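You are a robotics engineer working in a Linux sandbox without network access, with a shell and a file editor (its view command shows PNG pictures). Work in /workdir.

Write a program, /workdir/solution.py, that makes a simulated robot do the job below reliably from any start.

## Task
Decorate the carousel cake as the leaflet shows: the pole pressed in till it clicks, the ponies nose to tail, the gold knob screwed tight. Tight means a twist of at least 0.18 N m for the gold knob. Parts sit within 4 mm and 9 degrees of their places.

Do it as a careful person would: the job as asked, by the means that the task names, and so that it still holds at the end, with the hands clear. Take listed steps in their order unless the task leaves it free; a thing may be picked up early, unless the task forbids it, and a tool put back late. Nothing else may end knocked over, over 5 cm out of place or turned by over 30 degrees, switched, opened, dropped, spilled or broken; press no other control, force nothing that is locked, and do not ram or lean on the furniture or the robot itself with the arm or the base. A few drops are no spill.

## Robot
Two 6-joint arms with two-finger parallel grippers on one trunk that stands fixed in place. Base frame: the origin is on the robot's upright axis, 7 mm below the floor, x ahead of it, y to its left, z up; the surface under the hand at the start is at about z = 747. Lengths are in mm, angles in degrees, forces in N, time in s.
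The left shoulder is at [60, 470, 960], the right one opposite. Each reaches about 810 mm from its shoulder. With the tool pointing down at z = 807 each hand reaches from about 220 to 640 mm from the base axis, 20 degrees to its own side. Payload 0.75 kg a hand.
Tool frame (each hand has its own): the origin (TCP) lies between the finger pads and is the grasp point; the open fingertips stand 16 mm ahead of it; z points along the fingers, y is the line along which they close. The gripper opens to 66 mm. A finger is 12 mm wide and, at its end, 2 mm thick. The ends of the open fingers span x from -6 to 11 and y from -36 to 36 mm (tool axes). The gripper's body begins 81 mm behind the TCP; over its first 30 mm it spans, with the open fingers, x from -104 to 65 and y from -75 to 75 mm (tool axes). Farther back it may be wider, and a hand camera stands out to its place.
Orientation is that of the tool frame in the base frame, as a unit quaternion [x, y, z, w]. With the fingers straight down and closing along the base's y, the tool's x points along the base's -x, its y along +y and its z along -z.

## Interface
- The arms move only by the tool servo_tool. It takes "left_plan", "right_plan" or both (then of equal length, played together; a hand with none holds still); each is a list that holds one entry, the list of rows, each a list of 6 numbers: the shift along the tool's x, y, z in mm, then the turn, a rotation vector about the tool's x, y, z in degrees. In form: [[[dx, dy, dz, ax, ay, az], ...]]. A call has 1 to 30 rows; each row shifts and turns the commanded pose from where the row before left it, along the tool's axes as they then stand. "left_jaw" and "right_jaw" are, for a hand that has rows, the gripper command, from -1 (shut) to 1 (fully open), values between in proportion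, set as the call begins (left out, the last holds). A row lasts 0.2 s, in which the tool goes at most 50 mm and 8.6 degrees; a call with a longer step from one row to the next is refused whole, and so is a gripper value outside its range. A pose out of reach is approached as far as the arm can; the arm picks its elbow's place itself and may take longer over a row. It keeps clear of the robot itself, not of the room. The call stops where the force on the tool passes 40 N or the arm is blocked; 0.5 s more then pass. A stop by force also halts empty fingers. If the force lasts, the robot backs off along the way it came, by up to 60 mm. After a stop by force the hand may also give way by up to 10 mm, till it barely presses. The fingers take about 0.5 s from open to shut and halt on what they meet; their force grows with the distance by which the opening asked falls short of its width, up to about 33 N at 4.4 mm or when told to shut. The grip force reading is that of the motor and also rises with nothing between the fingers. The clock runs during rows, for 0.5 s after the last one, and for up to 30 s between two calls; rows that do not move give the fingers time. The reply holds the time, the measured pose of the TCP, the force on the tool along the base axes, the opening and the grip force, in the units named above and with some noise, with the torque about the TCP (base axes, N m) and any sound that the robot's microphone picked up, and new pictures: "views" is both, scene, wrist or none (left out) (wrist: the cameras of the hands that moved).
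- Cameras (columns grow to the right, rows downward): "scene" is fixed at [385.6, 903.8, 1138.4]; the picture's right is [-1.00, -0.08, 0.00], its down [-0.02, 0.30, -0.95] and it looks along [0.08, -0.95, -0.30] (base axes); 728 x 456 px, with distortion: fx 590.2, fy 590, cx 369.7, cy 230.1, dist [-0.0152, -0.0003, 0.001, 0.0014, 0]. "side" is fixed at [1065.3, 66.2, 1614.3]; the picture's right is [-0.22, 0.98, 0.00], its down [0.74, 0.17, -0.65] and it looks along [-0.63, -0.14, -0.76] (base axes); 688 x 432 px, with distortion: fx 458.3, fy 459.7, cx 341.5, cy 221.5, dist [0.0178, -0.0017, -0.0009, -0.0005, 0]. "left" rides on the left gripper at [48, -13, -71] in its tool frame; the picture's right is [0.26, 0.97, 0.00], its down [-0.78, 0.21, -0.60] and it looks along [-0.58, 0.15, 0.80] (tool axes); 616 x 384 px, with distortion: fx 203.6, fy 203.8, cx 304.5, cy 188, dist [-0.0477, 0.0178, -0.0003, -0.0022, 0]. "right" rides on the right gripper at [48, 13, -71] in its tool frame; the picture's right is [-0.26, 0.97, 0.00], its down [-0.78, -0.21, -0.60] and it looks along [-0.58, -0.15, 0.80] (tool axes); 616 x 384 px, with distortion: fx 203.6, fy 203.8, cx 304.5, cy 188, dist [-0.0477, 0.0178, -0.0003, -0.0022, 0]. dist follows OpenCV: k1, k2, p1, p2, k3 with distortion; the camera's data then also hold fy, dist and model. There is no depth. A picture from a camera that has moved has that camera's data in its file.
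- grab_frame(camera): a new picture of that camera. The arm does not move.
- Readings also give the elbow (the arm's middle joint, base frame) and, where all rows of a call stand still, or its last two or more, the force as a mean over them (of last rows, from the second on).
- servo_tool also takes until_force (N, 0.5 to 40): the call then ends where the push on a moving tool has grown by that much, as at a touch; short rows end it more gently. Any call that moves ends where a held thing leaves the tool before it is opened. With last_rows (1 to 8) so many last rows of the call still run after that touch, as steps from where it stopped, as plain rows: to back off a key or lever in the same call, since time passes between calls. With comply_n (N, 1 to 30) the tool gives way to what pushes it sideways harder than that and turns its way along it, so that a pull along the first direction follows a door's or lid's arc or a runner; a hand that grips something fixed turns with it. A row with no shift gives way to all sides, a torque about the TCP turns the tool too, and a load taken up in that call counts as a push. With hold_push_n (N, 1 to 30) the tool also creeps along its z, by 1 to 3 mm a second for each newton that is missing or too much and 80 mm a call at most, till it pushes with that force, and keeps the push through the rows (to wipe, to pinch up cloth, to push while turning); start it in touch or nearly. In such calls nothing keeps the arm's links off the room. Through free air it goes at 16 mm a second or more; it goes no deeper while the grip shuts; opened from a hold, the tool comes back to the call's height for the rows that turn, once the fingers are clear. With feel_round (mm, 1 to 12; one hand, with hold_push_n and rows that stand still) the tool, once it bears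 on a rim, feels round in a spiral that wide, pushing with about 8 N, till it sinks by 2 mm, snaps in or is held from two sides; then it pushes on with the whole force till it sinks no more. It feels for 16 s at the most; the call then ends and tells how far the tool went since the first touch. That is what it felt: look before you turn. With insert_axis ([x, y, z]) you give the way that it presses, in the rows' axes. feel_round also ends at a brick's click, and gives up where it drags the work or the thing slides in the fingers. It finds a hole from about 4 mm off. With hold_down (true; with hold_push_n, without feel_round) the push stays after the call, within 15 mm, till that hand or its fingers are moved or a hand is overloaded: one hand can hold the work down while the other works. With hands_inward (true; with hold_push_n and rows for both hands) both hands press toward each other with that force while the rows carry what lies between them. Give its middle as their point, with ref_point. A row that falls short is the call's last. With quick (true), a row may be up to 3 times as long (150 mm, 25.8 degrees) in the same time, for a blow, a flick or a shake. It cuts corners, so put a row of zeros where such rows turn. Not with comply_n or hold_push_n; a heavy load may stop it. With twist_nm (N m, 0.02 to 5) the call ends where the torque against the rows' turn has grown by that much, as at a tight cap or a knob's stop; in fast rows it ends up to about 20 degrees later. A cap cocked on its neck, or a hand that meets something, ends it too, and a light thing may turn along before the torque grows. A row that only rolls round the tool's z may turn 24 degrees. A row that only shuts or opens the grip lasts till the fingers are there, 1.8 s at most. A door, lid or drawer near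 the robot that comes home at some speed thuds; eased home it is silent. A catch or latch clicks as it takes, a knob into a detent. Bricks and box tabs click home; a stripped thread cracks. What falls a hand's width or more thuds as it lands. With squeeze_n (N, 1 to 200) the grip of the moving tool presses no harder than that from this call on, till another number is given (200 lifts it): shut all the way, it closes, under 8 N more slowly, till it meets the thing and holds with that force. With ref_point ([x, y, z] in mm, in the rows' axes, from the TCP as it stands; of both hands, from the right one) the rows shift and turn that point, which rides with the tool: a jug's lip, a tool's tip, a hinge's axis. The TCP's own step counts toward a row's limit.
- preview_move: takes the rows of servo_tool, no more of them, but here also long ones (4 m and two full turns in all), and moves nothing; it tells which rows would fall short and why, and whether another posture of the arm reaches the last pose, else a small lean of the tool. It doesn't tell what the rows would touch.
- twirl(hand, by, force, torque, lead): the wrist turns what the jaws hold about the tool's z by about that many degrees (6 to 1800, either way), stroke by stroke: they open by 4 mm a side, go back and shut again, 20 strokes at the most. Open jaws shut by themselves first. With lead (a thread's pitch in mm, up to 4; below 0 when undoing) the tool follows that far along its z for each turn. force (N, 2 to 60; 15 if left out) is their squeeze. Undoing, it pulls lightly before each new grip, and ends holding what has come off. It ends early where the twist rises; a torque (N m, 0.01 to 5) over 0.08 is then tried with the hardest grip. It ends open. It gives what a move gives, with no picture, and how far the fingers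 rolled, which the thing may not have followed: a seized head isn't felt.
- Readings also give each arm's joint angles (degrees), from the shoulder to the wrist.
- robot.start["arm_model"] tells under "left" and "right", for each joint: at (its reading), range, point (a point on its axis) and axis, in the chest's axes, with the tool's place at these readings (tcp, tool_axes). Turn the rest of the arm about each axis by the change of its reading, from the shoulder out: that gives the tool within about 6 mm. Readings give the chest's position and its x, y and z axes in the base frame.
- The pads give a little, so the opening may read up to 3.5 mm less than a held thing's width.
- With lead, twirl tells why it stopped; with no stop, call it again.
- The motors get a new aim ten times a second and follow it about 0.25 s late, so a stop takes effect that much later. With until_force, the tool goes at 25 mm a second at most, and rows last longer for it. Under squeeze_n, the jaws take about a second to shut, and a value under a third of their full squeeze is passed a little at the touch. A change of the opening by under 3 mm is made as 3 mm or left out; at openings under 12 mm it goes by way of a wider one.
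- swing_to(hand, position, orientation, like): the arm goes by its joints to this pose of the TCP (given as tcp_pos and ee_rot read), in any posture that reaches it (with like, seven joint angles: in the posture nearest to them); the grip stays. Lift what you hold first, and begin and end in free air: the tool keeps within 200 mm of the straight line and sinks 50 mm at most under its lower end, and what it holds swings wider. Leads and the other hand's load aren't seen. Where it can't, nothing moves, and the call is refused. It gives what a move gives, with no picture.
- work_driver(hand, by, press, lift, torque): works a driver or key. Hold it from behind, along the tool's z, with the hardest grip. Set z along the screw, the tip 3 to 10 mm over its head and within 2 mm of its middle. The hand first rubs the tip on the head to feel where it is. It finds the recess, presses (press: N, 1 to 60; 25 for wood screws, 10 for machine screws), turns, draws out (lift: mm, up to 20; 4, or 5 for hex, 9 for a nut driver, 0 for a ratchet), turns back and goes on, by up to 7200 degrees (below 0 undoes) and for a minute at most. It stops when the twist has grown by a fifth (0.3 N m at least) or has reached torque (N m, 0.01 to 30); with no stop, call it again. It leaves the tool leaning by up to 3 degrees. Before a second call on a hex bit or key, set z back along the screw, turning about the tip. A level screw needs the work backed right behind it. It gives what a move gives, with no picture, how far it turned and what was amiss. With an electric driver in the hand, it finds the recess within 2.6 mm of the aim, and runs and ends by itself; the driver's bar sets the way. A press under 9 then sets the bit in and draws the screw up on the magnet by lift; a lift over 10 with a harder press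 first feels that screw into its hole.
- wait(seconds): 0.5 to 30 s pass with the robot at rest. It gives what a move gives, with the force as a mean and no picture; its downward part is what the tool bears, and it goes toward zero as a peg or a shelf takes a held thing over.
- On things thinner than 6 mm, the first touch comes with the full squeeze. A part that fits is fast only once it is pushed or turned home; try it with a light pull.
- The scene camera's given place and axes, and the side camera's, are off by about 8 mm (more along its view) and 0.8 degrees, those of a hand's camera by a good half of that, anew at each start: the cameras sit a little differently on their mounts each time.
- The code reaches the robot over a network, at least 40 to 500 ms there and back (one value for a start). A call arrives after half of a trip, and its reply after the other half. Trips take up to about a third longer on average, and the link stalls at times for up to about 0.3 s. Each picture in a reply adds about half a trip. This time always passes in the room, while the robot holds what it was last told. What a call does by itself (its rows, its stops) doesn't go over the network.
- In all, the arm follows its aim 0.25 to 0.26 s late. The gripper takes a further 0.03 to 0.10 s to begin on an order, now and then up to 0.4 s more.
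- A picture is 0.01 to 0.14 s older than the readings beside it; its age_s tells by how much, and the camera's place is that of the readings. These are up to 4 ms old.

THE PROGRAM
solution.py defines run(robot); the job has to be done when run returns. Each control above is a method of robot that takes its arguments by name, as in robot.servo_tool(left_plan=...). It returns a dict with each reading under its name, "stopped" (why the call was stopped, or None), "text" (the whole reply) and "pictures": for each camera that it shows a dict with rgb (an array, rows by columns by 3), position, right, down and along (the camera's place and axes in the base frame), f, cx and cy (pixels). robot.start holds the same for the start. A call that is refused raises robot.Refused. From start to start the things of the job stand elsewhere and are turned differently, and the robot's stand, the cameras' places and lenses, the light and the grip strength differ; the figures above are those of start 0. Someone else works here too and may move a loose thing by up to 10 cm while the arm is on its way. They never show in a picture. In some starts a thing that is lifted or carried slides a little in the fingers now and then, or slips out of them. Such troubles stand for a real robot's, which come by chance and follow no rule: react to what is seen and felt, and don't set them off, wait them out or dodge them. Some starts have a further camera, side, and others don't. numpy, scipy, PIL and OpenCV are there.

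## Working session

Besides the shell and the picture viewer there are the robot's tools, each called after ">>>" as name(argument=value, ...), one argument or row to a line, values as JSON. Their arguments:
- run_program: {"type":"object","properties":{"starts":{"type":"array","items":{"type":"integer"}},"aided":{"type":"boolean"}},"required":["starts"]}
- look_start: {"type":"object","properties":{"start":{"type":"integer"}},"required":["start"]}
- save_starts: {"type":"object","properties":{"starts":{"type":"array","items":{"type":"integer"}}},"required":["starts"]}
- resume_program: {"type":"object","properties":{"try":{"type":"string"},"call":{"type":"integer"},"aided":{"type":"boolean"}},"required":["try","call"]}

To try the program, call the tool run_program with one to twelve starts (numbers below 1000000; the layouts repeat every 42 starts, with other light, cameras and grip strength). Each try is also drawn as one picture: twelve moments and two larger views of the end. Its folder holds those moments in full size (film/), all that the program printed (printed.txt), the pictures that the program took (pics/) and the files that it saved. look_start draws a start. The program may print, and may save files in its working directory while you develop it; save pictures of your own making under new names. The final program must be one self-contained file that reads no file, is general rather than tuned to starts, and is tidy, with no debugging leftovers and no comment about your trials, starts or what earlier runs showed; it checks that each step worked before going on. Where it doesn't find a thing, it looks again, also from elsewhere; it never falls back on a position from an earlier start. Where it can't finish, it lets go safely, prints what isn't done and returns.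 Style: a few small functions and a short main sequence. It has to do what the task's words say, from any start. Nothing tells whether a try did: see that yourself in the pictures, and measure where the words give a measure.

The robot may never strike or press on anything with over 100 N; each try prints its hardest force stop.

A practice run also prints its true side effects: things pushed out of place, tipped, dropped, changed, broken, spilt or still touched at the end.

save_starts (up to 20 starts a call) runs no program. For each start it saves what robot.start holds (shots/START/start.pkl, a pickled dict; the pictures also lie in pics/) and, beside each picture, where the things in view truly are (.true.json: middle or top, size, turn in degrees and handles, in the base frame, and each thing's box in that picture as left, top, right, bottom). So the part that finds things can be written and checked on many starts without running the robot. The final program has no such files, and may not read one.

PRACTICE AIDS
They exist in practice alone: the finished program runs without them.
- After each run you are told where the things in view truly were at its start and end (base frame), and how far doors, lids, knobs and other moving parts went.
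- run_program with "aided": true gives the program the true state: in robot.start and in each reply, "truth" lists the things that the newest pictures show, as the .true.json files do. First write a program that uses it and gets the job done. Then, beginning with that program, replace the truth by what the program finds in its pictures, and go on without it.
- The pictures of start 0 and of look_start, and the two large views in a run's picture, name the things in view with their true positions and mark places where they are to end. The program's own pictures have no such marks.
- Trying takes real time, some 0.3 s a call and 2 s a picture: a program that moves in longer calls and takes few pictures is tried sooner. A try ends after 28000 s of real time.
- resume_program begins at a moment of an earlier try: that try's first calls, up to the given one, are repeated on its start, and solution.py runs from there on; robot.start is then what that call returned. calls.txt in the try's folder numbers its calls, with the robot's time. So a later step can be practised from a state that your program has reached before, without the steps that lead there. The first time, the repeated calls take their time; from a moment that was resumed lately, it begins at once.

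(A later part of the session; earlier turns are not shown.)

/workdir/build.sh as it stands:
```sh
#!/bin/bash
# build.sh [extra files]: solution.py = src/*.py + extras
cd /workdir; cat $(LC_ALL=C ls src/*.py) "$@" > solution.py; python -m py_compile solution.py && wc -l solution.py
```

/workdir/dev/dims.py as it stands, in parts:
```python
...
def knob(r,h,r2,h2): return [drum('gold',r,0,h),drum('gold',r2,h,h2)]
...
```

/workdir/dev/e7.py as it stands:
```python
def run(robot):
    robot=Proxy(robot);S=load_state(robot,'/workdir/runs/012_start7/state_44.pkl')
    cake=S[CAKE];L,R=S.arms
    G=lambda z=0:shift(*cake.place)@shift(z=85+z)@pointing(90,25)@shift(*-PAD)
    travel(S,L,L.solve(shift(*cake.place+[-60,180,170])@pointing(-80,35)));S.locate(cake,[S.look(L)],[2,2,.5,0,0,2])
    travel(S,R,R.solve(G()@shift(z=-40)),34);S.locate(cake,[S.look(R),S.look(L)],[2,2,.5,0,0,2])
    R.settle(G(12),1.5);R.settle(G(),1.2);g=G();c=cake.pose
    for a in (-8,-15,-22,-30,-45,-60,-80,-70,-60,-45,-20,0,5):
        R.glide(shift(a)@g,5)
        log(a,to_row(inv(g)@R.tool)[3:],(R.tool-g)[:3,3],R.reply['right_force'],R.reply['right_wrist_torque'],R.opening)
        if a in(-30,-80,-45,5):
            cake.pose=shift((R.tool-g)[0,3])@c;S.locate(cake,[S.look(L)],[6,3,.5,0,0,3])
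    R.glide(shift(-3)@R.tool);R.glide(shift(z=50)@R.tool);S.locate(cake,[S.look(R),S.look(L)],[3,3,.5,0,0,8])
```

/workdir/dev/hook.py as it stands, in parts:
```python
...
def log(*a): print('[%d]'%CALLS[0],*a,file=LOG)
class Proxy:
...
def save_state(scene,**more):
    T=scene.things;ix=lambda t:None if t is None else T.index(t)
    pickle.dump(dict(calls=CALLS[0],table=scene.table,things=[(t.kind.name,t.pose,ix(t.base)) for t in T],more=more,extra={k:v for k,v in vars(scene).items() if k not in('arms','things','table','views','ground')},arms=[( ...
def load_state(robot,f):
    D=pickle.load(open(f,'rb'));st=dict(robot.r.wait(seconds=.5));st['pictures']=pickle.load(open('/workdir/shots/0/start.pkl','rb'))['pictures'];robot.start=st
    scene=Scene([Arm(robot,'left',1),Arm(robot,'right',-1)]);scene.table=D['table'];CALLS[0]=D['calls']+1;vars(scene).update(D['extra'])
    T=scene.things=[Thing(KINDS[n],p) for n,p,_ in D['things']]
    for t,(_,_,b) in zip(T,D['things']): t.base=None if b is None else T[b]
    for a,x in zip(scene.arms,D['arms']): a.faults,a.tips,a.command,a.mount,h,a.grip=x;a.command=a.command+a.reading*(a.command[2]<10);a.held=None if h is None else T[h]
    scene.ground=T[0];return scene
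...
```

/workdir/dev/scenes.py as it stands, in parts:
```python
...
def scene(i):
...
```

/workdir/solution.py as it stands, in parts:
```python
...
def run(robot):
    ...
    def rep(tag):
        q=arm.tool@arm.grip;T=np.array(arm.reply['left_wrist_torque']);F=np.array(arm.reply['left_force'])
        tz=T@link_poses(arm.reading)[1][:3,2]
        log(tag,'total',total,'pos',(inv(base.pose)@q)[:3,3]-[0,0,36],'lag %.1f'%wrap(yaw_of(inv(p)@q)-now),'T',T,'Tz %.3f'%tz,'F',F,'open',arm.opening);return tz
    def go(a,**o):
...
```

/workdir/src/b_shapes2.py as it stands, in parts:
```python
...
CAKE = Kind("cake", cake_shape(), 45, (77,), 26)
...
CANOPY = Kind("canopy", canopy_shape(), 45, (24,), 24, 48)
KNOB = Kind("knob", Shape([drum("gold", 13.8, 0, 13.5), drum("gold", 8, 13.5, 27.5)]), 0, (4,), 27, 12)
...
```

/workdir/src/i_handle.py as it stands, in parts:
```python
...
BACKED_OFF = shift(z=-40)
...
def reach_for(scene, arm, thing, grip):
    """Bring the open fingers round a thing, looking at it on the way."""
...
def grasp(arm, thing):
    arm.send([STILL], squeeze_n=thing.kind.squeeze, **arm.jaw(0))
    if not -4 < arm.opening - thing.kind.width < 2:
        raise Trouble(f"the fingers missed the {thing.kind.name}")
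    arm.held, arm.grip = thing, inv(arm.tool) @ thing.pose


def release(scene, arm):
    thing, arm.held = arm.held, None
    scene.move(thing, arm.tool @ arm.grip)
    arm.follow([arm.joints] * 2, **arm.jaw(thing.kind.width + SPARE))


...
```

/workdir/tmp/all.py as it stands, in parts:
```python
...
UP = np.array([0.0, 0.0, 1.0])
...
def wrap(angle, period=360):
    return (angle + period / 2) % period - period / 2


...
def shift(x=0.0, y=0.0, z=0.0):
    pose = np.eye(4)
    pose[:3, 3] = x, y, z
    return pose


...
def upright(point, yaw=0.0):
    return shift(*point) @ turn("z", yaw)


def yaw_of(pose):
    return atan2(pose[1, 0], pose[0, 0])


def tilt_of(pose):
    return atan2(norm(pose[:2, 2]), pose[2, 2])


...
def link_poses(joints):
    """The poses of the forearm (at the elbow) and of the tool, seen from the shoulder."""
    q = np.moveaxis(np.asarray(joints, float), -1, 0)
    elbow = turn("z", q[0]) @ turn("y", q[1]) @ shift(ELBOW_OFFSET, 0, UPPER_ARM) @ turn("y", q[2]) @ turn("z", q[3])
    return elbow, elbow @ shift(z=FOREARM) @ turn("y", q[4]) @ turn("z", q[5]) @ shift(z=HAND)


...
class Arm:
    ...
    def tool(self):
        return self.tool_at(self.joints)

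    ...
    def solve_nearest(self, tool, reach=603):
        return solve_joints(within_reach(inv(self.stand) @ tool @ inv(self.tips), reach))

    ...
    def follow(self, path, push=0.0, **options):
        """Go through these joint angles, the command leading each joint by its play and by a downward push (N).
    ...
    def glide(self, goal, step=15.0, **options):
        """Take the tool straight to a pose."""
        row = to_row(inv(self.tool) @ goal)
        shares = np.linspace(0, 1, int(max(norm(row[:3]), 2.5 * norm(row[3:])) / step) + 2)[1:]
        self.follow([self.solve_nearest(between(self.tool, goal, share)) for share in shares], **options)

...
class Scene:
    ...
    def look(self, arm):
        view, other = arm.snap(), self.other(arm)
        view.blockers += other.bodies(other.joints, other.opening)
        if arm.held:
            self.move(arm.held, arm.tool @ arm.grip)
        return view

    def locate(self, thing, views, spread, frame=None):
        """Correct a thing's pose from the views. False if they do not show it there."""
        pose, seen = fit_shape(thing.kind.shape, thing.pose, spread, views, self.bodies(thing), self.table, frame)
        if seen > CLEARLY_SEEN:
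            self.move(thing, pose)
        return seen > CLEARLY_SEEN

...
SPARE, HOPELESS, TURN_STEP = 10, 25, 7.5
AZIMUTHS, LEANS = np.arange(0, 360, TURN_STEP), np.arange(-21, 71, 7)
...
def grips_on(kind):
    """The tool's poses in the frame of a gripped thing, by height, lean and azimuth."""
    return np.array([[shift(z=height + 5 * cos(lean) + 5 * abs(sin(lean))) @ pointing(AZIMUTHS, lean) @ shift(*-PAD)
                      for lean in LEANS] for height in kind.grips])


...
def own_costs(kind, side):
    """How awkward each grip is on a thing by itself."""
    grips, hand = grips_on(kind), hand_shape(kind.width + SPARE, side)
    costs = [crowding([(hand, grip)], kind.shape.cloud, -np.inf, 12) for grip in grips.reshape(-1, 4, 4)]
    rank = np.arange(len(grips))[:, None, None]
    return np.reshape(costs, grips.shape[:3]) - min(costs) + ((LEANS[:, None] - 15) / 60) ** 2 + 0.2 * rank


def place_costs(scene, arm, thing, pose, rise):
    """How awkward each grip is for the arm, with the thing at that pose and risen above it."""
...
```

>>> resume_program(
  try="021_start7",
  call=363,
)

```text
start 7: the program ran to its end; ended at 681 s after 72 calls; force stops 0; side effects: fair knob is still touched; picture: runs/022_start7/film.png
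truly, at the start (base frame, mm): carousel ring cake middle [468.0, -72.0, 791.0], turned -91.0 degrees; carousel deck middle [496.0, 183.0, 754.0], turned -76.0 degrees; carousel barrel middle [412.0, -391.0, 782.0], turned -57.0 degrees; white sugar pony middle [543.0, -287.0, 791.0], turned -84.0 degrees; pink sugar pony middle [495.0, -371.0, 791.0], turned -84.0 degrees; white sugar pony middle [559.0, -443.0, 791.0], turned -84.0 degrees; pink sugar pony middle [551.0, -365.0, 791.0], turned -84.0 degrees; white sugar pony middle [503.0, -448.0, 791.0], turned -84.0 degrees; pink sugar pony middle [488.0, -293.0, 791.0], turned -84.0 degrees; striped canopy middle [296.0, 185.0, 764.0], turned -86.0 degrees; blue flag middle [421.0, 304.0, 777.0], turned -93.0 degrees; pink meringue middle [347.0, -261.0, 760.0], turned -161.0 degrees; yellow meringue middle [276.0, -129.0, 760.0], turned -5.0 degrees; pink meringue middle [528.0, -550.0, 760.0], turned -118.0 degrees; yellow meringue middle [308.0, -430.0, 760.0], turned 88.0 degrees; pink meringue middle [463.0, -573.0, 760.0], turned 33.0 degrees
truly, at the end (base frame, mm): carousel ring cake middle [467.0, -67.0, 791.0], turned -90.0 degrees; carousel deck middle [466.0, -67.0, 856.0], turned -59.0 degrees; carousel barrel middle [467.0, -67.0, 900.0], turned 68.0 degrees; white sugar pony middle [541.0, -288.0, 791.0], turned -84.0 degrees; pink sugar pony middle [488.0, -19.0, 891.0], turned 156.0 degrees; white sugar pony middle [434.0, -21.0, 891.0], turned -145.0 degrees; pink sugar pony middle [549.0, -365.0, 791.0], turned -84.0 degrees; white sugar pony middle [523.0, -62.0, 891.0], turned 91.0 degrees; pink sugar pony middle [499.0, -113.0, 891.0], turned 31.0 degrees; striped canopy middle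 [467.0, -67.0, 954.0], turned 45.0 degrees; blue flag middle [423.0, 304.0, 777.0], turned -93.0 degrees; pink meringue middle [347.0, -261.0, 760.0], turned -161.0 degrees; yellow meringue middle [354.0, -112.0, 772.0], turned -161.0 degrees; pink meringue middle [528.0, -550.0, 760.0], turned -118.0 degrees; yellow meringue middle [308.0, -430.0, 760.0], turned 88.0 degrees; pink meringue middle [463.0, -573.0, 760.0], turned 33.0 degrees
```

```bash
cd /workdir && sed -E 's/ +/ /g; s/\[ /[/g; s/ \]/]/g' runs/022*/log.txt | cut -c1-210
```

```text
[364] strain [(-120, inf), (-105, inf), (-90, inf), (-75, inf), (-60, inf), (-45, inf), (-30, 1.8), (-15, 0.0), (0, 0.0), (15, 0.0), (30, 0.0), (45, inf), (60, inf), (75, inf), (90, inf), (105, inf), (120, inf)
[364] 40 -25
[365] turn total 15 pos [-0.42 0.68 4.29] lag 0.1 T [-0.05 -0.02 0.16] Tz -0.113 F [-11.2 10.7 0.9] open 25.4
[366] open total 15 pos [-2.38 0.33 -0.4] lag 0.3 T [0.15 0.07 0.02] Tz -0.034 F [11.7 -12. 2.7] open 40.6
[367] locate canopy 1 seen 0.96 d [0.25 0.03 -0.09] dtilt 0.0 at [465.08 -65.86 935.48] tilt 0.3 yaw 157.9
[367] locate knob 1 seen 0.63 d [-1.62 0.34 5.22] dtilt 0.4 at [465.13 -66.49 975.91] tilt 0.5 yaw 30.7
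[367] STATE saved 74s
[369] settle 1 calls 1 err [-0.05 0.51 1.43]
[370] shut total 15 pos [-0.39 0.62 6.08] lag 0.4 T [-0.09 -0.13 0.03] Tz -0.047 F [-9.8 17.1 -0.6] open 26.4
[371] turn total 30 pos [0.01 0.68 5.72] lag 0.7 T [0.07 -0.04 0.13] Tz -0.044 F [9.3 -16.7 3.7] open 26.4
[372] turn total 45 pos [0.26 0.83 5.83] lag 0.6 T [0.08 0. 0.14] Tz -0.070 F [9.8 -13.7 4.1] open 26.4
[373] turn total 60 pos [0.19 0.52 5.57] lag 0.1 T [-0.07 -0.21 0.14] Tz 0.006 F [-8.8 7.9 0.4] open 26.4
[374] turn total 75 pos [0.07 0.36 5.41] lag 0.2 T [-0.04 -0.05 0.16] Tz -0.088 F [-12.2 10.4 -0.2] open 26.4
[375] open total 75 pos [0.45 -0.56 2.78] lag -0.1 T [-0.1 0.03 -0.01] Tz -0.025 F [-6.3 5.7 -4.4] open 40.3
[376] locate canopy 1 seen 0.98 d [-0.1 -0.07 0.05] dtilt 0.0 at [464.98 -65.93 935.53] tilt 0.3 yaw 157.9
[376] locate knob 1 seen 0.86 d [-0.46 0.11 2.25] dtilt 0.3 at [464.15 -64.88 976.8] tilt 0.6 yaw 25.3
[376] STATE saved 95s
[379] settle 1 calls 2 err [-0.19 -0.87 0.61]
[380] shut total 75 pos [1.28 0.63 5.79] lag -0.0 T [-0.15 -0.02 -0.15] Tz 0.027 F [1. -2. 0.6] open 26.7
[381] turn total 90 pos [1.23 0.23 5.71] lag 0.2 T [0.21 -0.07 0.14] Tz 0.035 F [8.8 -16.7 4.7] open 26.7
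[382] turn total 105 pos [1.4 -0.02 5.36] lag 0.5 T [0.09 0.14 0.11] Tz -0.116 F [9.5 -14.2 4.3] open 26.7
[383] turn total 120 pos [0.98 -0.38 5.2] lag 0.1 T [-0.1 -0.05 0.09] Tz -0.064 F [-11. 10.5 0.1] open 26.7
[384] turn total 135 pos [0.45 -0.51 5.34] lag -0.0 T [0.03 -0.09 0.16] Tz -0.052 F [-13. 10.4 0.2] open 26.7
[385] open total 135 pos [-1.22 -2.67 0.73] lag 0.0 T [-0.07 -0.2 -0.01] Tz 0.133 F [2.2 -2.2 -3.] open 39.9
[386] locate canopy 1 seen 0.95 d [0.08 0.01 -0.1] dtilt 0.0 at [465.06 -65.92 935.43] tilt 0.3 yaw 157.9
[386] locate knob 1 seen 0.52 FAILED d [-2.04 -1.67 0.74] dtilt 0.1 at [464.94 -65.45 972.96] tilt 0.3 yaw 25.4
[386] STATE saved 117s
[394] settle 1 calls 7 err [-0.39 -0.31 0.94]
[395] shut total 135 pos [-0.43 -0.34 2.43] lag -0.2 T [-0.09 -0.01 -0.13] Tz 0.046 F [-0.5 1.7 -0.2] open 25.7
[396] turn total 150 pos [-0.16 -0.51 2.] lag 0.3 T [0.17 -0.18 0.16] Tz 0.042 F [6.5 -10.1 1.7] open 25.7
[397] turn total 165 pos [-0.05 -0.24 2.12] lag 0.1 T [0.17 0.05 0.1] Tz -0.028 F [10.4 -14.4 4.] open 25.7
[398] turn total 180 pos [-0.03 -0.02 1.73] lag 0.3 T [0. -0.01 0.1] Tz -0.067 F [-9.6 9.1 0.9] open 25.7
[399] turn total 195 pos [-0.29 0.35 1.82] lag -0.2 T [0.16 0.11 0.08] Tz -0.113 F [-1.7 -0.7 8.2] open 25.7
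[400] open total 195 pos [-0.39 -1.57 1.41] lag -0.2 T [-0.03 -0.12 0.08] Tz 0.019 F [-7.2 6.7 -3.8] open 39.6
[401] locate canopy 1 seen 0.96 d [0. 1.22 0.03] dtilt 0.0 at [465.07 -64.7 935.46] tilt 0.3 yaw 158.0
[401] locate knob 1 seen 0.77 d [-1.1 -0.27 2.87] dtilt 0.5 at [464.85 -64.51 975.62] tilt 0.4 yaw 25.2
[401] STATE saved 142s
[405] settle 1 calls 3 err [0.18 0.16 -0.12]
[406] shut total 195 pos [0.38 0.53 4.12] lag -0.1 T [-0.02 0.01 0.13] Tz -0.113 F [8.1 -15.2 0.7] open 26.7
[407] turn total 210 pos [0.15 0.57 3.67] lag 0.4 T [0.26 -0.03 0.18] Tz 0.016 F [9. -14.7 3.6] open 26.7
[408] turn total 225 pos [0.12 0.44 3.76] lag 0.0 T [0.16 -0.04 0.11] Tz 0.006 F [9.4 -13.9 4.2] open 26.7
[409] turn total 240 pos [0.33 0.38 3.42] lag -0.4 T [-0.2 -0.07 0.01] Tz -0.020 F [-11.2 10.6 0.3] open 26.7
[410] turn total 255 pos [0.04 0.48 3.3] lag -0.1 T [0. 0. 0.16] Tz -0.117 F [-11.9 11.1 1.4] open 26.4
[411] open total 255 pos [-0.15 0.87 -0.23] lag -0.4 T [0.17 0.12 0.03] Tz -0.083 F [12.3 -12.6 2.] open 39.6
[412] locate canopy 1 seen 0.97 d [-0.06 0.05 -0.23] dtilt 0.0 at [465.01 -64.65 935.23] tilt 0.3 yaw 158.0
[412] locate knob 1 seen 0.63 d [-0.01 0.57 3.9] dtilt 0.3 at [464.66 -64.92 974.8] tilt 0.1 yaw 25.0
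[412] STATE saved 166s
[416] settle 1 calls 3 err [-0.78 0.38 -0.05]
[417] shut total 255 pos [1.31 0.59 3.51] lag 0.1 T [-0.26 0. 0.05] Tz -0.195 F [-7.4 15.1 -0.2] open 26.7
[418] turn total 270 pos [0.73 0.62 3.33] lag 0.7 T [0.27 0.03 0.14] Tz 0.027 F [7.4 -13. 5.] open 26.7
[419] turn total 285 pos [0.85 0.23 3.] lag 0.2 T [0.2 0.02 0.14] Tz -0.032 F [5.8 -10.3 5.4] open 26.7
[420] turn total 300 pos [0.54 -0. 2.88] lag 0.0 T [-0.01 -0.06 0.11] Tz -0.047 F [-12.6 14.4 1.8] open 26.7
[421] turn total 315 pos [0.39 -0.13 2.72] lag -0.0 T [0. -0.08 0.16] Tz -0.064 F [-13. 12.5 1.4] open 26.7
[422] open total 315 pos [0.11 0.33 -0.69] lag -0.1 T [0.17 0.1 0.02] Tz -0.062 F [8. -8.6 0.7] open 39.9
[423] locate canopy 1 seen 0.96 d [0.08 -0.27 0.31] dtilt 0.0 at [465.09 -64.92 935.54] tilt 0.3 yaw 157.9
[423] locate knob 1 seen 0.68 d [0.04 -0.43 4.28] dtilt 0.4 at [464.79 -65.11 974.86] tilt 0.5 yaw 25.3
[423] STATE saved 189s
[425] settle 1 calls 1 err [-0.35 -0.03 0.75]
[426] shut total 315 pos [0.42 0.48 4.57] lag 0.2 T [-0.11 -0.12 0.05] Tz -0.077 F [-10.2 16.9 0.6] open 25.7
[427] turn total 330 pos [0.54 0.15 4.53] lag 0.7 T [0.25 -0.01 0.14] Tz 0.032 F [9.8 -15.4 5.1] open 25.7
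[428] turn total 345 pos [0.4 -0.03 4.42] lag 0.4 T [0.2 -0.07 0.16] Tz 0.002 F [9.6 -13.1 4.5] open 25.7
[429] turn total 360 pos [0.39 0.19 4.07] lag 0.0 T [-0.04 0. 0.15] Tz -0.122 F [-8.6 7.9 1.2] open 25.4
[430] turn total 375 pos [0.22 -0.11 4.22] lag 0.0 T [0.09 -0.07 0.13] Tz -0.037 F [-11.5 11.2 1.2] open 25.4
[431] open total 375 pos [-0.46 -1.03 -3.3] lag 0.1 T [0.22 0.07 -0.06] Tz 0.023 F [15.6 -15.6 2.] open 39.6
[432] locate canopy 1 seen 0.97 d [0.22 0.05 0.02] dtilt 0.0 at [465.32 -64.87 935.56] tilt 0.3 yaw 158.0
[432] locate knob 1 seen 0.19 FAILED d [-1.5 0.14 -0.1] dtilt 0.3 at [464.4 -63.75 968.15] tilt 0.3 yaw 25.5
[432] STATE saved 212s
[434] settle 1 calls 1 err [-0.22 -0.02 0.75]
[435] shut total 375 pos [0.1 -0.47 -2.27] lag 0.0 T [-0.18 -0.01 -0.16] Tz 0.014 F [5.5 -9.5 -0.7] open 26.7
```

```bash
cd /workdir && tail -9 runs/022*/log.txt | sed -E 's/ +/ /g; s/\[ /[/g; s/ \]/]/g'| cut -c1-150; cat > dev/e8.py <<'E'
def longest_stroke(scene, knob):
    """The arm, the grip and the angle of the longest clockwise turn that a hand can give the knob."""
    fine = np.array([own_costs(KNOB, arm.side) + place_costs(scene, arm, knob, knob.pose, 8) for arm in scene.arms]) < 4
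    steps = np.cumprod([np.roll(fine, step, -1) for step in range(len(AZIMUTHS))], axis=0).sum(0)
    number, *index = np.unravel_index(steps.argmax(), steps.shape)
    return scene.arms[number], grips_on(KNOB)[tuple(index)], (steps.max() - 1) * TURN_STEP
def run(robot):
    robot=Proxy(robot);S=load_state(robot,'/workdir/runs/022_start7/state_412.pkl');c=S[CAKE]
    k=S[KNOB];base=S[CANOPY];arm=S.arms[0];arm.held=None;k.base=base
    arm.glide(arm.tool @ BACKED_OFF, 8)
    arm,grip,angle=longest_stroke(S,k);log(arm.name,180-tilt_of(grip),angle)
    total=255;high=0
    def rep(tag):
        q=arm.tool@arm.grip;T=np.array(arm.reply[arm.name+'_wrist_torque']);F=np.array(arm.reply[arm.name+'_force'])
        tz=T@link_poses(arm.reading)[1][:3,2]
        log(tag,total,'pos',(inv(base.pose)@q)[:3,3]-[0,0,36],'lag %.1f'%wrap(yaw_of(inv(p)@q)-now),'T',T,'Tz %.3f'%tz,'open',arm.opening);return tz
    def go(a,**o):
        z=(inv(p)@arm.tool@arm.grip)[2,3]
        arm.follow([arm.solve_nearest(p@upright(z*UP,x)@inv(arm.grip)) for x in np.linspace(now,a,int(abs(a-now)/4)+2)[1:]],**o)
    for stroke in range(5):
        reach_for(S,arm,k,grip);grasp(arm,k);p=k.pose;now=0
        while now-10>=-angle:
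            go(now-10,push=2);now-=10;total+=10;high=(high+1)*(rep('turn')>.15)
            if high>=2: break
        arm.follow([arm.joints], push=0.1);rep('relax');release(S,arm);rep('open');arm.glide(arm.tool @ BACKED_OFF, 8)
        k.pose=p@shift(z=-1);v=S.look(arm);S.locate(base,[v],[1.5,1.5,.7,.5,.5,8]);S.locate(k,[v],[1,1,1,.5,.5,0]);save_state(S,p=p,now=now)
        if high>=2: break
E
./build.sh dev/hook.py dev/e8.py
```

```text
[428] turn total 345 pos [0.4 -0.03 4.42] lag 0.4 T [0.2 -0.07 0.16] Tz 0.002 F [9.6 -13.1 4.5] open 25.7
[429] turn total 360 pos [0.39 0.19 4.07] lag 0.0 T [-0.04 0. 0.15] Tz -0.122 F [-8.6 7.9 1.2] open 25.4
[430] turn total 375 pos [0.22 -0.11 4.22] lag 0.0 T [0.09 -0.07 0.13] Tz -0.037 F [-11.5 11.2 1.2] open 25.4
[431] open total 375 pos [-0.46 -1.03 -3.3] lag 0.1 T [0.22 0.07 -0.06] Tz 0.023 F [15.6 -15.6 2.] open 39.6
[432] locate canopy 1 seen 0.97 d [0.22 0.05 0.02] dtilt 0.0 at [465.32 -64.87 935.56] tilt 0.3 yaw 158.0
[432] locate knob 1 seen 0.19 FAILED d [-1.5 0.14 -0.1] dtilt 0.3 at [464.4 -63.75 968.15] tilt 0.3 yaw 25.5
[432] STATE saved 212s
[434] settle 1 calls 1 err [-0.22 -0.02 0.75]
[435] shut total 375 pos [0.1 -0.47 -2.27] lag 0.0 T [-0.18 -0.01 -0.16] Tz 0.014 F [5.5 -9.5 -0.7] open 26.7
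1344 solution.py
```

>>> resume_program(
  try="022_start7",
  call=412,
)

```text
start 7: the program ran to its end; ended at 820 s after 128 calls; force stops 0; side effects: none; picture: runs/023_start7/film.png
truly, at the start (base frame, mm): carousel ring cake middle [468.0, -72.0, 791.0], turned -91.0 degrees; carousel deck middle [496.0, 183.0, 754.0], turned -76.0 degrees; carousel barrel middle [412.0, -391.0, 782.0], turned -57.0 degrees; white sugar pony middle [543.0, -287.0, 791.0], turned -84.0 degrees; pink sugar pony middle [495.0, -371.0, 791.0], turned -84.0 degrees; white sugar pony middle [559.0, -443.0, 791.0], turned -84.0 degrees; pink sugar pony middle [551.0, -365.0, 791.0], turned -84.0 degrees; white sugar pony middle [503.0, -448.0, 791.0], turned -84.0 degrees; pink sugar pony middle [488.0, -293.0, 791.0], turned -84.0 degrees; striped canopy middle [296.0, 185.0, 764.0], turned -86.0 degrees; blue flag middle [421.0, 304.0, 777.0], turned -93.0 degrees; pink meringue middle [347.0, -261.0, 760.0], turned -161.0 degrees; yellow meringue middle [276.0, -129.0, 760.0], turned -5.0 degrees; pink meringue middle [528.0, -550.0, 760.0], turned -118.0 degrees; yellow meringue middle [308.0, -430.0, 760.0], turned 88.0 degrees; pink meringue middle [463.0, -573.0, 760.0], turned 33.0 degrees
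truly, at the end (base frame, mm): carousel ring cake middle [465.0, -69.0, 791.0], turned -90.0 degrees; carousel deck middle [465.0, -70.0, 856.0], turned -59.0 degrees; carousel barrel middle [465.0, -70.0, 900.0], turned 68.0 degrees; white sugar pony middle [541.0, -288.0, 791.0], turned -84.0 degrees; pink sugar pony middle [486.0, -22.0, 891.0], turned 156.0 degrees; white sugar pony middle [432.0, -24.0, 891.0], turned -145.0 degrees; pink sugar pony middle [549.0, -365.0, 791.0], turned -84.0 degrees; white sugar pony middle [521.0, -64.0, 891.0], turned 91.0 degrees; pink sugar pony middle [498.0, -116.0, 891.0], turned 31.0 degrees; striped canopy middle [465.0, -70.0, 954.0], turned 45.0 degrees; blue flag middle [423.0, 304.0, 777.0], turned -93.0 degrees; pink meringue middle [347.0, -261.0, 760.0], turned -161.0 degrees; yellow meringue middle [353.0, -114.0, 772.0], turned -162.0 degrees; pink meringue middle [528.0, -550.0, 760.0], turned -118.0 degrees; yellow meringue middle [308.0, -430.0, 760.0], turned 88.0 degrees; pink meringue middle [463.0, -573.0, 760.0], turned 33.0 degrees
```

```bash
cd /workdir && sed -E 's/ +/ /g; s/\[ /[/g; s/ \]/]/g' runs/023*/log.txt | cut -c1-210
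```

```text
[414] glide {} err [1.15 0.88 2.1] F [13.3, -14.1, 1.8] open 39.6
[414] right 42.0 157.5
[417] locate knob 1 seen 0.88 d [0.67 -0.1 -0.13] dtilt 0.0 at [465.33 -65.02 974.67] tilt 0.1 yaw 25.0
[418] settle 2.5 calls 1 err [-0.58 0.9 0.28]
[419] settle 1 calls 1 err [0.55 0.64 -0.43]
[420] grasp opening 26.1
[421] turn 265 pos [-0.13 0.9 3.29] lag 0.7 T [-0.03 0.19 0.13] Tz 0.021 open 26.1
[422] turn 275 pos [0.06 0.82 3.44] lag 0.8 T [0.03 0.22 0.13] Tz 0.036 open 26.1
[423] turn 285 pos [0.04 0.87 3.4] lag 0.8 T [0.03 0.19 0.13] Tz 0.024 open 26.1
[424] turn 295 pos [0.36 0.8 3.5] lag 0.9 T [0.01 0.06 0.12] Tz -0.051 open 26.1
[425] turn 305 pos [0.17 0.69 3.38] lag 1.0 T [0.04 0.02 0.1] Tz -0.054 open 26.1
[426] turn 315 pos [0.53 0.71 3.47] lag 0.7 T [0.05 0.04 0.1] Tz -0.036 open 26.1
[427] turn 325 pos [0.7 0.27 3.4] lag 0.6 T [0.08 0.12 0.1] Tz 0.022 open 26.1
[428] turn 335 pos [0.68 0.57 3.55] lag 0.3 T [0.13 -0.1 0.06] Tz -0.025 open 26.1
[429] turn 345 pos [1.38 1.26 3.27] lag 0.4 T [0.27 -0.05 0.1] Tz 0.062 open 26.1
[430] turn 355 pos [1.42 0.8 3.28] lag 0.3 T [0.04 0.03 0.13] Tz -0.062 open 26.1
[431] turn 365 pos [1.23 0.68 3.15] lag 0.3 T [0.13 -0.1 0.15] Tz -0.038 open 26.1
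[432] turn 375 pos [1.21 0.59 3.02] lag 0.3 T [0.2 -0.09 0.16] Tz 0.016 open 26.1
[433] turn 385 pos [1.33 0.39 2.92] lag 0.4 T [0.05 0. 0.16] Tz -0.083 open 26.1
[434] turn 395 pos [1.2 -0. 2.74] lag 0.3 T [0.19 -0.01 0.14] Tz 0.024 open 26.1
[435] turn 405 pos [0.97 -0.05 2.59] lag 0.5 T [0.04 -0.18 0.19] Tz -0.061 open 26.1
[436] relax 405 pos [0.72 -0.35 2.99] lag 0.6 T [-0.06 0.21 -0.11] Tz -0.019 open 26.1
[437] open 405 pos [0.39 -1.02 1.99] lag 0.9 T [-0.05 0.17 -0.01] Tz -0.074 open 37.0
[438] glide {} err [-2.11 -0.29 -4.7] F [-5.0, -10.8, -5.0] open 37.0
[439] locate canopy 1 seen 0.95 d [0.16 -0.5 -0.86] dtilt 0.1 at [465.17 -65.16 934.36] tilt 0.3 yaw 158.1
[439] locate knob 1 seen 0.84 d [-2. 1.57 0.78] dtilt 0.5 at [463.39 -63.93 973.6] tilt 0.6 yaw 25.1
[439] STATE saved 161s
[442] locate knob 1 seen 0.84 d [1.31 -1.14 0.05] dtilt 0.0 at [464.7 -65.07 973.65] tilt 0.6 yaw 25.1
[443] settle 2.5 calls 1 err [0.24 0.7 0.42]
[444] settle 1 calls 1 err [0.2 -0.43 0.04]
[445] grasp opening 26.1
[446] turn 415 pos [0.27 0.74 3.2] lag 0.5 T [-0.18 0.27 0.14] Tz 0.094 open 26.1
[447] turn 425 pos [0.32 0.68 3.46] lag 0.3 T [-0.08 0.33 0.13] Tz 0.119 open 26.1
[448] turn 435 pos [0.24 0.52 3.24] lag 0.7 T [-0.06 0.07 0.13] Tz -0.053 open 26.1
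[449] turn 445 pos [0.46 0.53 3.24] lag 0.4 T [0.08 0.07 0.14] Tz -0.053 open 26.1
[450] turn 455 pos [0.54 0.77 3.26] lag 0.7 T [0. 0.16 0.09] Tz 0.033 open 26.1
[451] turn 465 pos [0.67 0.98 3.11] lag 0.3 T [0.02 0.2 0.09] Tz 0.055 open 26.1
[452] turn 475 pos [0.65 0.87 3.26] lag 0.2 T [0.04 0.09 0.05] Tz 0.027 open 25.7
[453] turn 485 pos [0.87 1. 3.01] lag -0.2 T [0.35 0.1 0.08] Tz 0.164 open 25.7
[454] turn 495 pos [1.46 1.61 2.77] lag -0.1 T [0.3 0.1 0.11] Tz 0.130 open 25.7
[455] turn 505 pos [1.37 1.67 2.95] lag -0.1 T [0.3 0.04 0.15] Tz 0.092 open 25.7
[456] turn 515 pos [1.34 1.38 2.83] lag -0.1 T [0.16 -0.12 0.15] Tz -0.019 open 25.7
[457] turn 525 pos [1.5 1.33 2.74] lag 0.1 T [0.22 -0.06 0.16] Tz 0.035 open 25.7
[458] turn 535 pos [1.83 1.25 2.86] lag 0.3 T [0.05 0.02 0.19] Tz -0.104 open 25.7
[459] turn 545 pos [1.72 1.12 2.67] lag 0.4 T [-0.08 -0.12 0.17] Tz -0.153 open 25.4
[460] turn 555 pos [1.79 0.81 2.71] lag 0.5 T [-0.07 -0.16 0.15] Tz -0.103 open 25.4
[461] relax 555 pos [1.79 0.83 2.61] lag 0.5 T [0.13 0.04 0.03] Tz 0.047 open 25.4
[462] open 555 pos [1.27 0.48 3.02] lag 0.3 T [-0.11 0.2 -0.02] Tz -0.115 open 36.6
[463] glide {} err [-1.99 0.37 -4.81] F [-6.6, -13.5, -4.7] open 36.6
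[464] locate canopy 1 seen 0.97 d [-0.34 -0.6 -0.16] dtilt 0.0 at [464.83 -65.76 934.2] tilt 0.2 yaw 158.1
[464] locate knob 1 seen 0.86 d [-1.03 0.87 0.44] dtilt 0.3 at [463.33 -64.83 972.93] tilt 0.9 yaw 25.1
[464] STATE saved 230s
[467] locate knob 1 seen 0.78 d [2.2 -3.09 0.43] dtilt 0.0 at [465.53 -67.93 973.36] tilt 0.9 yaw 25.1
[468] settle 2.5 calls 1 err [0.31 0.73 2.35]
[469] settle 1 calls 1 err [0.37 -0.43 0.01]
[470] grasp opening 26.7
[471] turn 565 pos [-1.43 2.4 3.37] lag 0.5 T [-0.14 0.23 0.08] Tz 0.107 open 26.7
[472] turn 575 pos [-1.01 2.67 2.99] lag 0.5 T [-0.08 0.18 0.12] Tz 0.030 open 26.7
[473] turn 585 pos [-0.44 2.7 3.08] lag 0.2 T [0.03 0.31 0.1] Tz 0.124 open 26.7
[474] turn 595 pos [-0.13 2.98 2.93] lag 0.9 T [0.09 0. 0.15] Tz -0.105 open 26.7
[475] turn 605 pos [0.33 3.07 3.06] lag 0.5 T [0.09 0.01 0.17] Tz -0.102 open 26.7
[476] turn 615 pos [0.75 3.14 2.95] lag 0.7 T [-0.03 0.17 0.1] Tz 0.015 open 26.7
[477] turn 625 pos [1.36 2.99 2.83] lag 0.5 T [-0.02 0.09 0.06] Tz -0.006 open 26.7
[478] turn 635 pos [1.9 3.11 2.65] lag 0.3 T [0.08 0.2 0.08] Tz 0.070 open 26.7
[479] turn 645 pos [2.33 2.63 2.61] lag 0.1 T [0.26 0.1 0.11] Tz 0.107 open 26.4
[480] turn 655 pos [2.46 2.4 2.61] lag 0.2 T [0.29 0.07 0.15] Tz 0.094 open 26.4
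[481] turn 665 pos [2.95 2.37 2.52] lag 0.3 T [0.2 0.05 0.13] Tz 0.048 open 26.4
[482] turn 675 pos [3.34 1.8 2.51] lag 0.3 T [0.17 0.01 0.19] Tz -0.019 open 26.4
[483] turn 685 pos [3.44 1.23 2.44] lag 0.6 T [0.19 -0.08 0.18] Tz 0.007 open 26.4
[484] turn 695 pos [3.56 0.6 2.27] lag 0.6 T [0.15 0.03 0.15] Tz -0.013 open 26.4
[485] turn 705 pos [3.62 0.45 2.3] lag 0.9 T [0.09 0.02 0.21] Tz -0.101 open 26.4
[486] relax 705 pos [3.58 0.37 2.31] lag 0.7 T [0.1 0.1 0.02] Tz 0.018 open 26.4
[487] open 705 pos [3.52 1.17 2.11] lag 0.6 T [0. 0.12 -0.03] Tz -0.015 open 37.3
[488] glide {} err [-2.22 0.54 -2.52] F [-6.2, -13.8, -5.3] open 37.3
[489] locate canopy 1 seen 0.97 d [-0.72 0.08 0.08] dtilt 0.0 at [464.11 -65.68 934.28] tilt 0.2 yaw 158.1
[489] locate knob 1 seen 0.83 d [-0.82 2.35 -0.34] dtilt 0.3 at [464.01 -65.5 972.1] tilt 1.1 yaw 25.1
[489] STATE saved 287s
[492] locate knob 1 seen 0.81 d [1.16 -1.99 0.49] dtilt 0.0 at [465.17 -67.5 972.59] tilt 1.1 yaw 25.1
[493] settle 2.5 calls 1 err [0.46 0.55 2.51]
[495] settle 1 calls 2 err [-0.25 -0.16 1.24]
[496] grasp opening 26.7
[497] turn 715 pos [-1.52 1.9 2.36] lag 0.5 T [-0.12 0.24 0.14] Tz 0.061 open 26.7
[498] turn 725 pos [-1.22 2.02 2.22] lag 0.4 T [0. 0.26 0.12] Tz 0.071 open 27.1
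[499] turn 735 pos [-0.99 2.33 2.27] lag 0.3 T [0.06 0.25 0.1] Tz 0.084 open 27.1
[500] turn 745 pos [-0.63 2.47 2.26] lag 0.5 T [0.09 0.28 0.16] Tz 0.067 open 26.7
[501] turn 755 pos [-0.24 2.21 2.04] lag 0.5 T [0.1 0.06 0.09] Tz -0.009 open 26.7
[502] turn 765 pos [0.07 2.51 2.23] lag 0.8 T [0.02 0.09 0.13] Tz -0.038 open 26.7
[503] turn 775 pos [0.63 2.44 2.01] lag 0.5 T [0.04 0.16 0.09] Tz 0.033 open 26.7
[504] turn 785 pos [0.88 2.1 1.96] lag 0.3 T [0.08 0. 0.09] Tz -0.025 open 26.7
[505] turn 795 pos [0.88 2.07 2.03] lag 0.5 T [0.11 -0.01 0.14] Tz -0.041 open 26.7
[506] turn 805 pos [1.4 1.99 1.93] lag 0.4 T [0.15 -0.1 0.18] Tz -0.060 open 26.7
[507] turn 815 pos [1.67 1.77 1.8] lag 0.2 T [0.14 -0.08 0.17] Tz -0.039 open 26.7
[508] turn 825 pos [1.65 1.37 1.73] lag 0.4 T [0.09 0.01 0.16] Tz -0.051 open 26.7
[509] turn 835 pos [2.02 0.98 1.92] lag 0.4 T [0.06 -0.02 0.16] Tz -0.072 open 26.7
[510] turn 845 pos [1.88 1.05 1.65] lag 0.6 T [-0.14 -0.06 0.2] Tz -0.225 open 26.7
[511] turn 855 pos [1.96 0.17 1.5] lag 0.7 T [-0.03 -0.14 0.21] Tz -0.127 open 26.7
[512] relax 855 pos [2. 0.15 1.5] lag 0.5 T [0.16 0.03 0.09] Tz 0.026 open 26.7
[513] open 855 pos [2.38 1.26 2.] lag 0.4 T [0.07 -0.08 0.04] Tz 0.040 open 37.0
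[514] glide {} err [-0.75 0.8 -1.53] F [-8.1, -15.9, -4.6] open 37.0
[515] locate canopy 1 seen 0.95 d [-0.84 -0.41 0.17] dtilt 0.1 at [463.27 -66.09 934.45] tilt 0.3 yaw 157.9
[515] locate knob 1 seen 0.89 d [-0.11 1.78 -0.22] dtilt 0.3 at [464.21 -66.11 971.54] tilt 1.5 yaw 24.9
[515] STATE saved 340s
[518] locate knob 1 seen 0.80 d [0.4 -0.9 0.48] dtilt 0.0 at [464.61 -67.01 972.02] tilt 1.5 yaw 24.9
[519] settle 2.5 calls 1 err [-0.1 0.43 -0.64]
[520] settle 1 calls 1 err [0.68 0.21 1.09]
[521] grasp opening 25.7
[522] turn 865 pos [-1.52 0.98 1.33] lag 0.8 T [-0.06 0.27 0.16] Tz 0.046 open 25.7
[523] turn 875 pos [-1.37 1.18 1.58] lag 0.6 T [0.13 0.18 0.13] Tz -0.005 open 25.7
[524] turn 885 pos [-1.14 1.11 1.42] lag 0.5 T [0.01 0.27 0.08] Tz 0.110 open 25.7
[525] turn 895 pos [-0.76 0.92 1.34] lag 0.6 T [0.04 0.28 0.12] Tz 0.090 open 25.7
[526] turn 905 pos [-0.59 1.03 1.14] lag 0.7 T [0.15 0.05 0.05] Tz 0.026 open 25.7
[527] turn 915 pos [-0.31 0.97 1.06] lag 0.5 T [0.15 0.07 0.09] Tz 0.022 open 25.7
[528] turn 925 pos [0.11 0.88 1.11] lag 0.4 T [0.04 0.17 0.08] Tz 0.045 open 25.7
[529] turn 935 pos [-0.1 0.73 1.11] lag 0.7 T [0.16 -0.06 0.09] Tz -0.011 open 25.7
[530] turn 945 pos [0.55 0.72 1.03] lag 0.3 T [0.3 -0.04 0.11] Tz 0.082 open 25.4
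[531] turn 955 pos [0.33 0.72 1.08] lag 0.4 T [0.13 -0.03 0.15] Tz -0.032 open 25.4
[532] turn 965 pos [0.22 0.46 0.97] lag 0.3 T [0.2 -0.15 0.16] Tz 0.000 open 25.4
[533] turn 975 pos [0.42 0.14 0.71] lag 0.7 T [-0.08 0.07 0.16] Tz -0.168 open 25.4
[534] turn 985 pos [0.61 0.08 0.82] lag 0.8 T [-0.11 0.08 0.18] Tz -0.212 open 25.4
[535] turn 995 pos [0.2 -0.4 0.74] lag 0.6 T [-0.15 0.02 0.18] Tz -0.233 open 25.4
[536] turn 1005 pos [0.4 -0.6 0.69] lag 0.5 T [-0.06 -0.09 0.16] Tz -0.123 open 25.4
[537] relax 1005 pos [0.45 -0.48 0.69] lag 0.4 T [0.08 0.1 0.07] Tz -0.031 open 25.4
[538] open 1005 pos [0.37 -0.48 -0.21] lag 0.5 T [0.04 -0.02 0.08] Tz -0.026 open 37.6
[539] glide {} err [-0.47 0.76 -3.5] F [-4.2, -9.4, -1.7] open 37.6
[540] locate canopy 1 seen 0.96 d [0.12 -0.29 0.17] dtilt 0.0 at [463.39 -66.38 934.62] tilt 0.2 yaw 157.9
[540] locate knob 1 seen 0.88 d [0.1 0.84 -0.07] dtilt 0.1 at [464.87 -66.48 971.12] tilt 1.3 yaw 25.0
[540] STATE saved 405s
```

```bash
cd /workdir && python - <<'E'
s=open('dev/e8.py').read()
s=s.replace("022_start7/state_412","023_start7/state_540").replace("    arm.glide(arm.tool @ BACKED_OFF, 8)\n    arm,","    k.pose=upright(k.place,25)\n    arm,").replace("total=255","total=1005")
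s=s.replace("high=(high+1)*(rep('turn')>.15)","high+=rep('turn')>.3 or high>0").replace("return tz","return T[2]").replace("high>=2","high>=5").replace("range(5)","range(2)").replace("-10","-5").replace("-=10","-=5").replace("+=10","+=5")
s=s.replace("'pos',(inv(base.pose)@q)[:3,3]-[0,0,36]","'z %.1f'%((inv(base.pose)@q)[2,3]-36)").replace(",'Tz %.3f'%tz","")
open('dev/e8.py','w').write(s)
E
./build.sh dev/hook.py dev/e8.py
```

```text
1344 solution.py
```

>>> resume_program(
  try="023_start7",
  call=540,
)

```text
start 7: the program ran to its end; ended at 916 s after 87 calls; force stops 0; side effects: none; picture: runs/024_start7/film.png
truly, at the start (base frame, mm): carousel ring cake middle [468.0, -72.0, 791.0], turned -91.0 degrees; carousel deck middle [496.0, 183.0, 754.0], turned -76.0 degrees; carousel barrel middle [412.0, -391.0, 782.0], turned -57.0 degrees; white sugar pony middle [543.0, -287.0, 791.0], turned -84.0 degrees; pink sugar pony middle [495.0, -371.0, 791.0], turned -84.0 degrees; white sugar pony middle [559.0, -443.0, 791.0], turned -84.0 degrees; pink sugar pony middle [551.0, -365.0, 791.0], turned -84.0 degrees; white sugar pony middle [503.0, -448.0, 791.0], turned -84.0 degrees; pink sugar pony middle [488.0, -293.0, 791.0], turned -84.0 degrees; striped canopy middle [296.0, 185.0, 764.0], turned -86.0 degrees; blue flag middle [421.0, 304.0, 777.0], turned -93.0 degrees; pink meringue middle [347.0, -261.0, 760.0], turned -161.0 degrees; yellow meringue middle [276.0, -129.0, 760.0], turned -5.0 degrees; pink meringue middle [528.0, -550.0, 760.0], turned -118.0 degrees; yellow meringue middle [308.0, -430.0, 760.0], turned 88.0 degrees; pink meringue middle [463.0, -573.0, 760.0], turned 33.0 degrees
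truly, at the end (base frame, mm): carousel ring cake middle [464.0, -70.0, 791.0], turned -90.0 degrees; carousel deck middle [464.0, -70.0, 856.0], turned -59.0 degrees; carousel barrel middle [464.0, -70.0, 900.0], turned 68.0 degrees; white sugar pony middle [541.0, -288.0, 791.0], turned -84.0 degrees; pink sugar pony middle [485.0, -23.0, 891.0], turned 156.0 degrees; white sugar pony middle [431.0, -24.0, 891.0], turned -145.0 degrees; pink sugar pony middle [549.0, -365.0, 791.0], turned -84.0 degrees; white sugar pony middle [520.0, -65.0, 891.0], turned 91.0 degrees; pink sugar pony middle [497.0, -116.0, 891.0], turned 31.0 degrees; striped canopy middle [464.0, -70.0, 954.0], turned 45.0 degrees; blue flag middle [423.0, 304.0, 777.0], turned -93.0 degrees; pink meringue middle [347.0, -261.0, 760.0], turned -161.0 degrees; yellow meringue middle [352.0, -115.0, 772.0], turned -162.0 degrees; pink meringue middle [528.0, -550.0, 760.0], turned -118.0 degrees; yellow meringue middle [308.0, -430.0, 760.0], turned 88.0 degrees; pink meringue middle [463.0, -573.0, 760.0], turned 33.0 degrees
```

```bash
cd /workdir && sed -E 's/ +/ /g; s/\[ /[/g; s/ \]/]/g' runs/024*/log.txt | cut -c1-210 | tail -24; cat runs/024*/printed.txt
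```

```text
[606] turn 1230 z -0.1 lag 0.4 T [-0.1 0.1 0.07] open 27.1
[607] turn 1235 z -0.3 lag 0.4 T [0.22 -0.08 0.09] open 27.1
[608] turn 1240 z -0.4 lag 0.4 T [0.27 -0.08 0.07] open 27.1
[609] turn 1245 z -0.1 lag 0.3 T [0.14 0.05 0.09] open 27.1
[610] turn 1250 z -0.2 lag 0.6 T [0.07 -0.17 0.14] open 27.1
[611] turn 1255 z -0.4 lag 0.3 T [-0.01 0. 0.12] open 27.1
[612] turn 1260 z -0.4 lag 0.2 T [0.16 -0.17 0.11] open 27.1
[613] turn 1265 z -0.4 lag 0.1 T [0.17 -0.08 0.16] open 27.1
[614] turn 1270 z -0.4 lag 0.4 T [0.19 -0.1 0.17] open 27.1
[615] turn 1275 z -0.3 lag 0.3 T [0.2 -0.11 0.15] open 27.1
[616] turn 1280 z -0.4 lag 0.2 T [0.17 0.07 0.19] open 27.1
[617] turn 1285 z -0.4 lag 0.4 T [0.16 -0.09 0.15] open 27.1
[618] turn 1290 z -0.5 lag 0.0 T [0.06 -0.05 0.08] open 27.1
[619] turn 1295 z -0.7 lag 0.4 T [0.19 -0.1 0.11] open 27.1
[620] turn 1300 z -0.7 lag 0.2 T [0.22 -0.07 0.17] open 27.1
[621] turn 1305 z -0.8 lag 0.5 T [0.1 -0.08 0.13] open 27.1
[622] turn 1310 z -0.7 lag 0.2 T [0.17 -0.02 0.16] open 27.1
[623] turn 1315 z -0.7 lag 0.4 T [0.17 -0.03 0.16] open 27.1
[624] relax 1315 z -0.8 lag 0.8 T [-0.13 0.26 -0.03] open 27.1
[625] open 1315 z -1.8 lag 0.6 T [-0.05 0.14 0.] open 37.0
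[626] glide {} err [-1.94 -0.27 -1.58] F [-9.0, -17.4, -5.8] open 37.0
[627] locate canopy 1 seen 0.96 d [-0.45 -0.25 0.08] dtilt 0.0 at [462.42 -67.13 934.26] tilt 0.2 yaw 158.0
[627] locate knob 1 seen 0.89 d [0.36 -0.34 0.09] dtilt 0.2 at [463.53 -66.94 969.38] tilt 0.2 yaw 25.0
[627] STATE saved 483s
```

```bash
cd /workdir && sed -i 's#023_start7/state_540#024_start7/state_627#; s/total=1005/total=1315/; s/range(2)/range(3)/' dev/e8.py && ./build.sh dev/hook.py dev/e8.py; cat > tmp/z.py <<'E'
import cv2,sys,numpy as np
P=[]
for a in sys.argv[1:]:
    f,x,y,h=a.split(',');x,y,h=int(x),int(y),int(h)
    import glob;im=cv2.imread(glob.glob('/workdir/runs/'+f)[0]);P.append(cv2.resize(im[y-h:y+h,x-h:x+h],(500,500),interpolation=cv2.INTER_CUBIC))
cv2.imwrite('/workdir/tmp/a.png',np.hstack(P))
E
python tmp/z.py '021*/view/0342.png,310,270,50' '021*/view/0363.png,305,250,70' '024*/view/0627.png,310,280,60'
```

```text
1344 solution.py
```

>>> resume_program(
  try="024_start7",
  call=627,
)

```text
start 7: the program ran to its end; ended at 1028 s after 97 calls; force stops 0; side effects: none; picture: runs/025_start7/film.png
truly, at the start (base frame, mm): carousel ring cake middle [468.0, -72.0, 791.0], turned -91.0 degrees; carousel deck middle [496.0, 183.0, 754.0], turned -76.0 degrees; carousel barrel middle [412.0, -391.0, 782.0], turned -57.0 degrees; white sugar pony middle [543.0, -287.0, 791.0], turned -84.0 degrees; pink sugar pony middle [495.0, -371.0, 791.0], turned -84.0 degrees; white sugar pony middle [559.0, -443.0, 791.0], turned -84.0 degrees; pink sugar pony middle [551.0, -365.0, 791.0], turned -84.0 degrees; white sugar pony middle [503.0, -448.0, 791.0], turned -84.0 degrees; pink sugar pony middle [488.0, -293.0, 791.0], turned -84.0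 degrees; striped canopy middle [296.0, 185.0, 764.0], turned -86.0 degrees; blue flag middle [421.0, 304.0, 777.0], turned -93.0 degrees; pink meringue middle [347.0, -261.0, 760.0], turned -161.0 degrees; yellow meringue middle [276.0, -129.0, 760.0], turned -5.0 degrees; pink meringue middle [528.0, -550.0, 760.0], turned -118.0 degrees; yellow meringue middle [308.0, -430.0, 760.0], turned 88.0 degrees; pink meringue middle [463.0, -573.0, 760.0], turned 33.0 degrees
truly, at the end (base frame, mm): carousel ring cake middle [463.0, -71.0, 791.0], turned -90.0 degrees; carousel deck middle [463.0, -71.0, 856.0], turned 163.0 degrees; carousel barrel middle [463.0, -71.0, 900.0], turned -71.0 degrees; white sugar pony middle [541.0, -288.0, 791.0], turned -84.0 degrees; pink sugar pony middle [480.0, -119.0, 891.0], turned 28.0 degrees; white sugar pony middle [518.0, -82.0, 891.0], turned 88.0 degrees; pink sugar pony middle [549.0, -365.0, 791.0], turned -84.0 degrees; white sugar pony middle [425.0, -113.0, 891.0], turned -45.0 degrees; pink sugar pony middle [407.0, -59.0, 891.0], turned -104.0 degrees; striped canopy middle [463.0, -71.0, 954.0], turned -95.0 degrees; blue flag middle [423.0, 304.0, 777.0], turned -93.0 degrees; pink meringue middle [347.0, -261.0, 760.0], turned -161.0 degrees; yellow meringue middle [350.0, -116.0, 772.0], turned -162.0 degrees; pink meringue middle [528.0, -550.0, 760.0], turned -118.0 degrees; yellow meringue middle [308.0, -430.0, 760.0], turned 88.0 degrees; pink meringue middle [463.0, -573.0, 760.0], turned 33.0 degrees
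```

```bash
cd /workdir && sed -E 's/ +/ /g; s/\[ /[/g; s/ \]/]/g' runs/025*/log.txt | cut -c1-210 | tail -20; cat runs/025*/printed.txt
```

```text
[707] relax 1625 z -2.2 lag 1.2 T [-0.03 0.22 -0.06] open 26.4
[708] open 1625 z 0.3 lag 1.2 T [0.17 0.03 0.05] open 36.6
[709] glide {} err [-8.98 -12.25 -3.54] F [-1.4, -2.2, -4.7] open 36.6
[710] locate canopy 1 seen 0.93 d [-0.21 0.47 0.05] dtilt 0.1 at [460.78 -67.65 934.08] tilt 0.2 yaw 163.2
[710] locate knob 1 seen 0.95 d [-0.08 -0.96 1.53] dtilt 0.4 at [461.04 -68. 969.32] tilt 0.3 yaw 30.2
[710] STATE saved 366s
[713] locate knob 1 seen 0.88 d [0.08 -0.18 -0.34] dtilt 0.0 at [461.12 -68.18 968.98] tilt 0.3 yaw 30.2
[714] settle 2.5 calls 1 err [-0.12 -0.13 -2.05]
[715] settle 1 calls 1 err [0.36 0.31 -0.93]
[716] grasp opening 27.1
[717] turn 1630 z -1.1 lag 0.8 T [-0.1 0.22 0.2] open 27.1
[718] turn 1635 z -1.0 lag 0.7 T [-0.04 0.1 0.19] open 26.7
[719] turn 1640 z -1.0 lag 0.9 T [0. 0.14 0.19] open 26.7
[720] turn 1645 z -1.5 lag 0.7 T [0.1 0. 0.15] open 26.7
[721] relax 1645 z -1.5 lag 0.7 T [-0.04 -0.07 -0.18] open 26.7
[722] open 1645 z -1.7 lag 0.8 T [-0.15 0.08 -0.02] open 36.6
[723] glide {} err [-0.97 -0.45 -2.25] F [0.7, 0.9, -4.9] open 36.6
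[724] locate canopy 1 seen 0.97 d [0.25 -0.06 0.27] dtilt 0.4 at [461.03 -67.71 934.36] tilt 0.2 yaw 152.5
[724] locate knob 1 seen 0.84 d [-0.18 0.76 0.79] dtilt 0.3 at [461.17 -67.72 969.04] tilt 0.1 yaw 19.6
[724] STATE saved 387s
```

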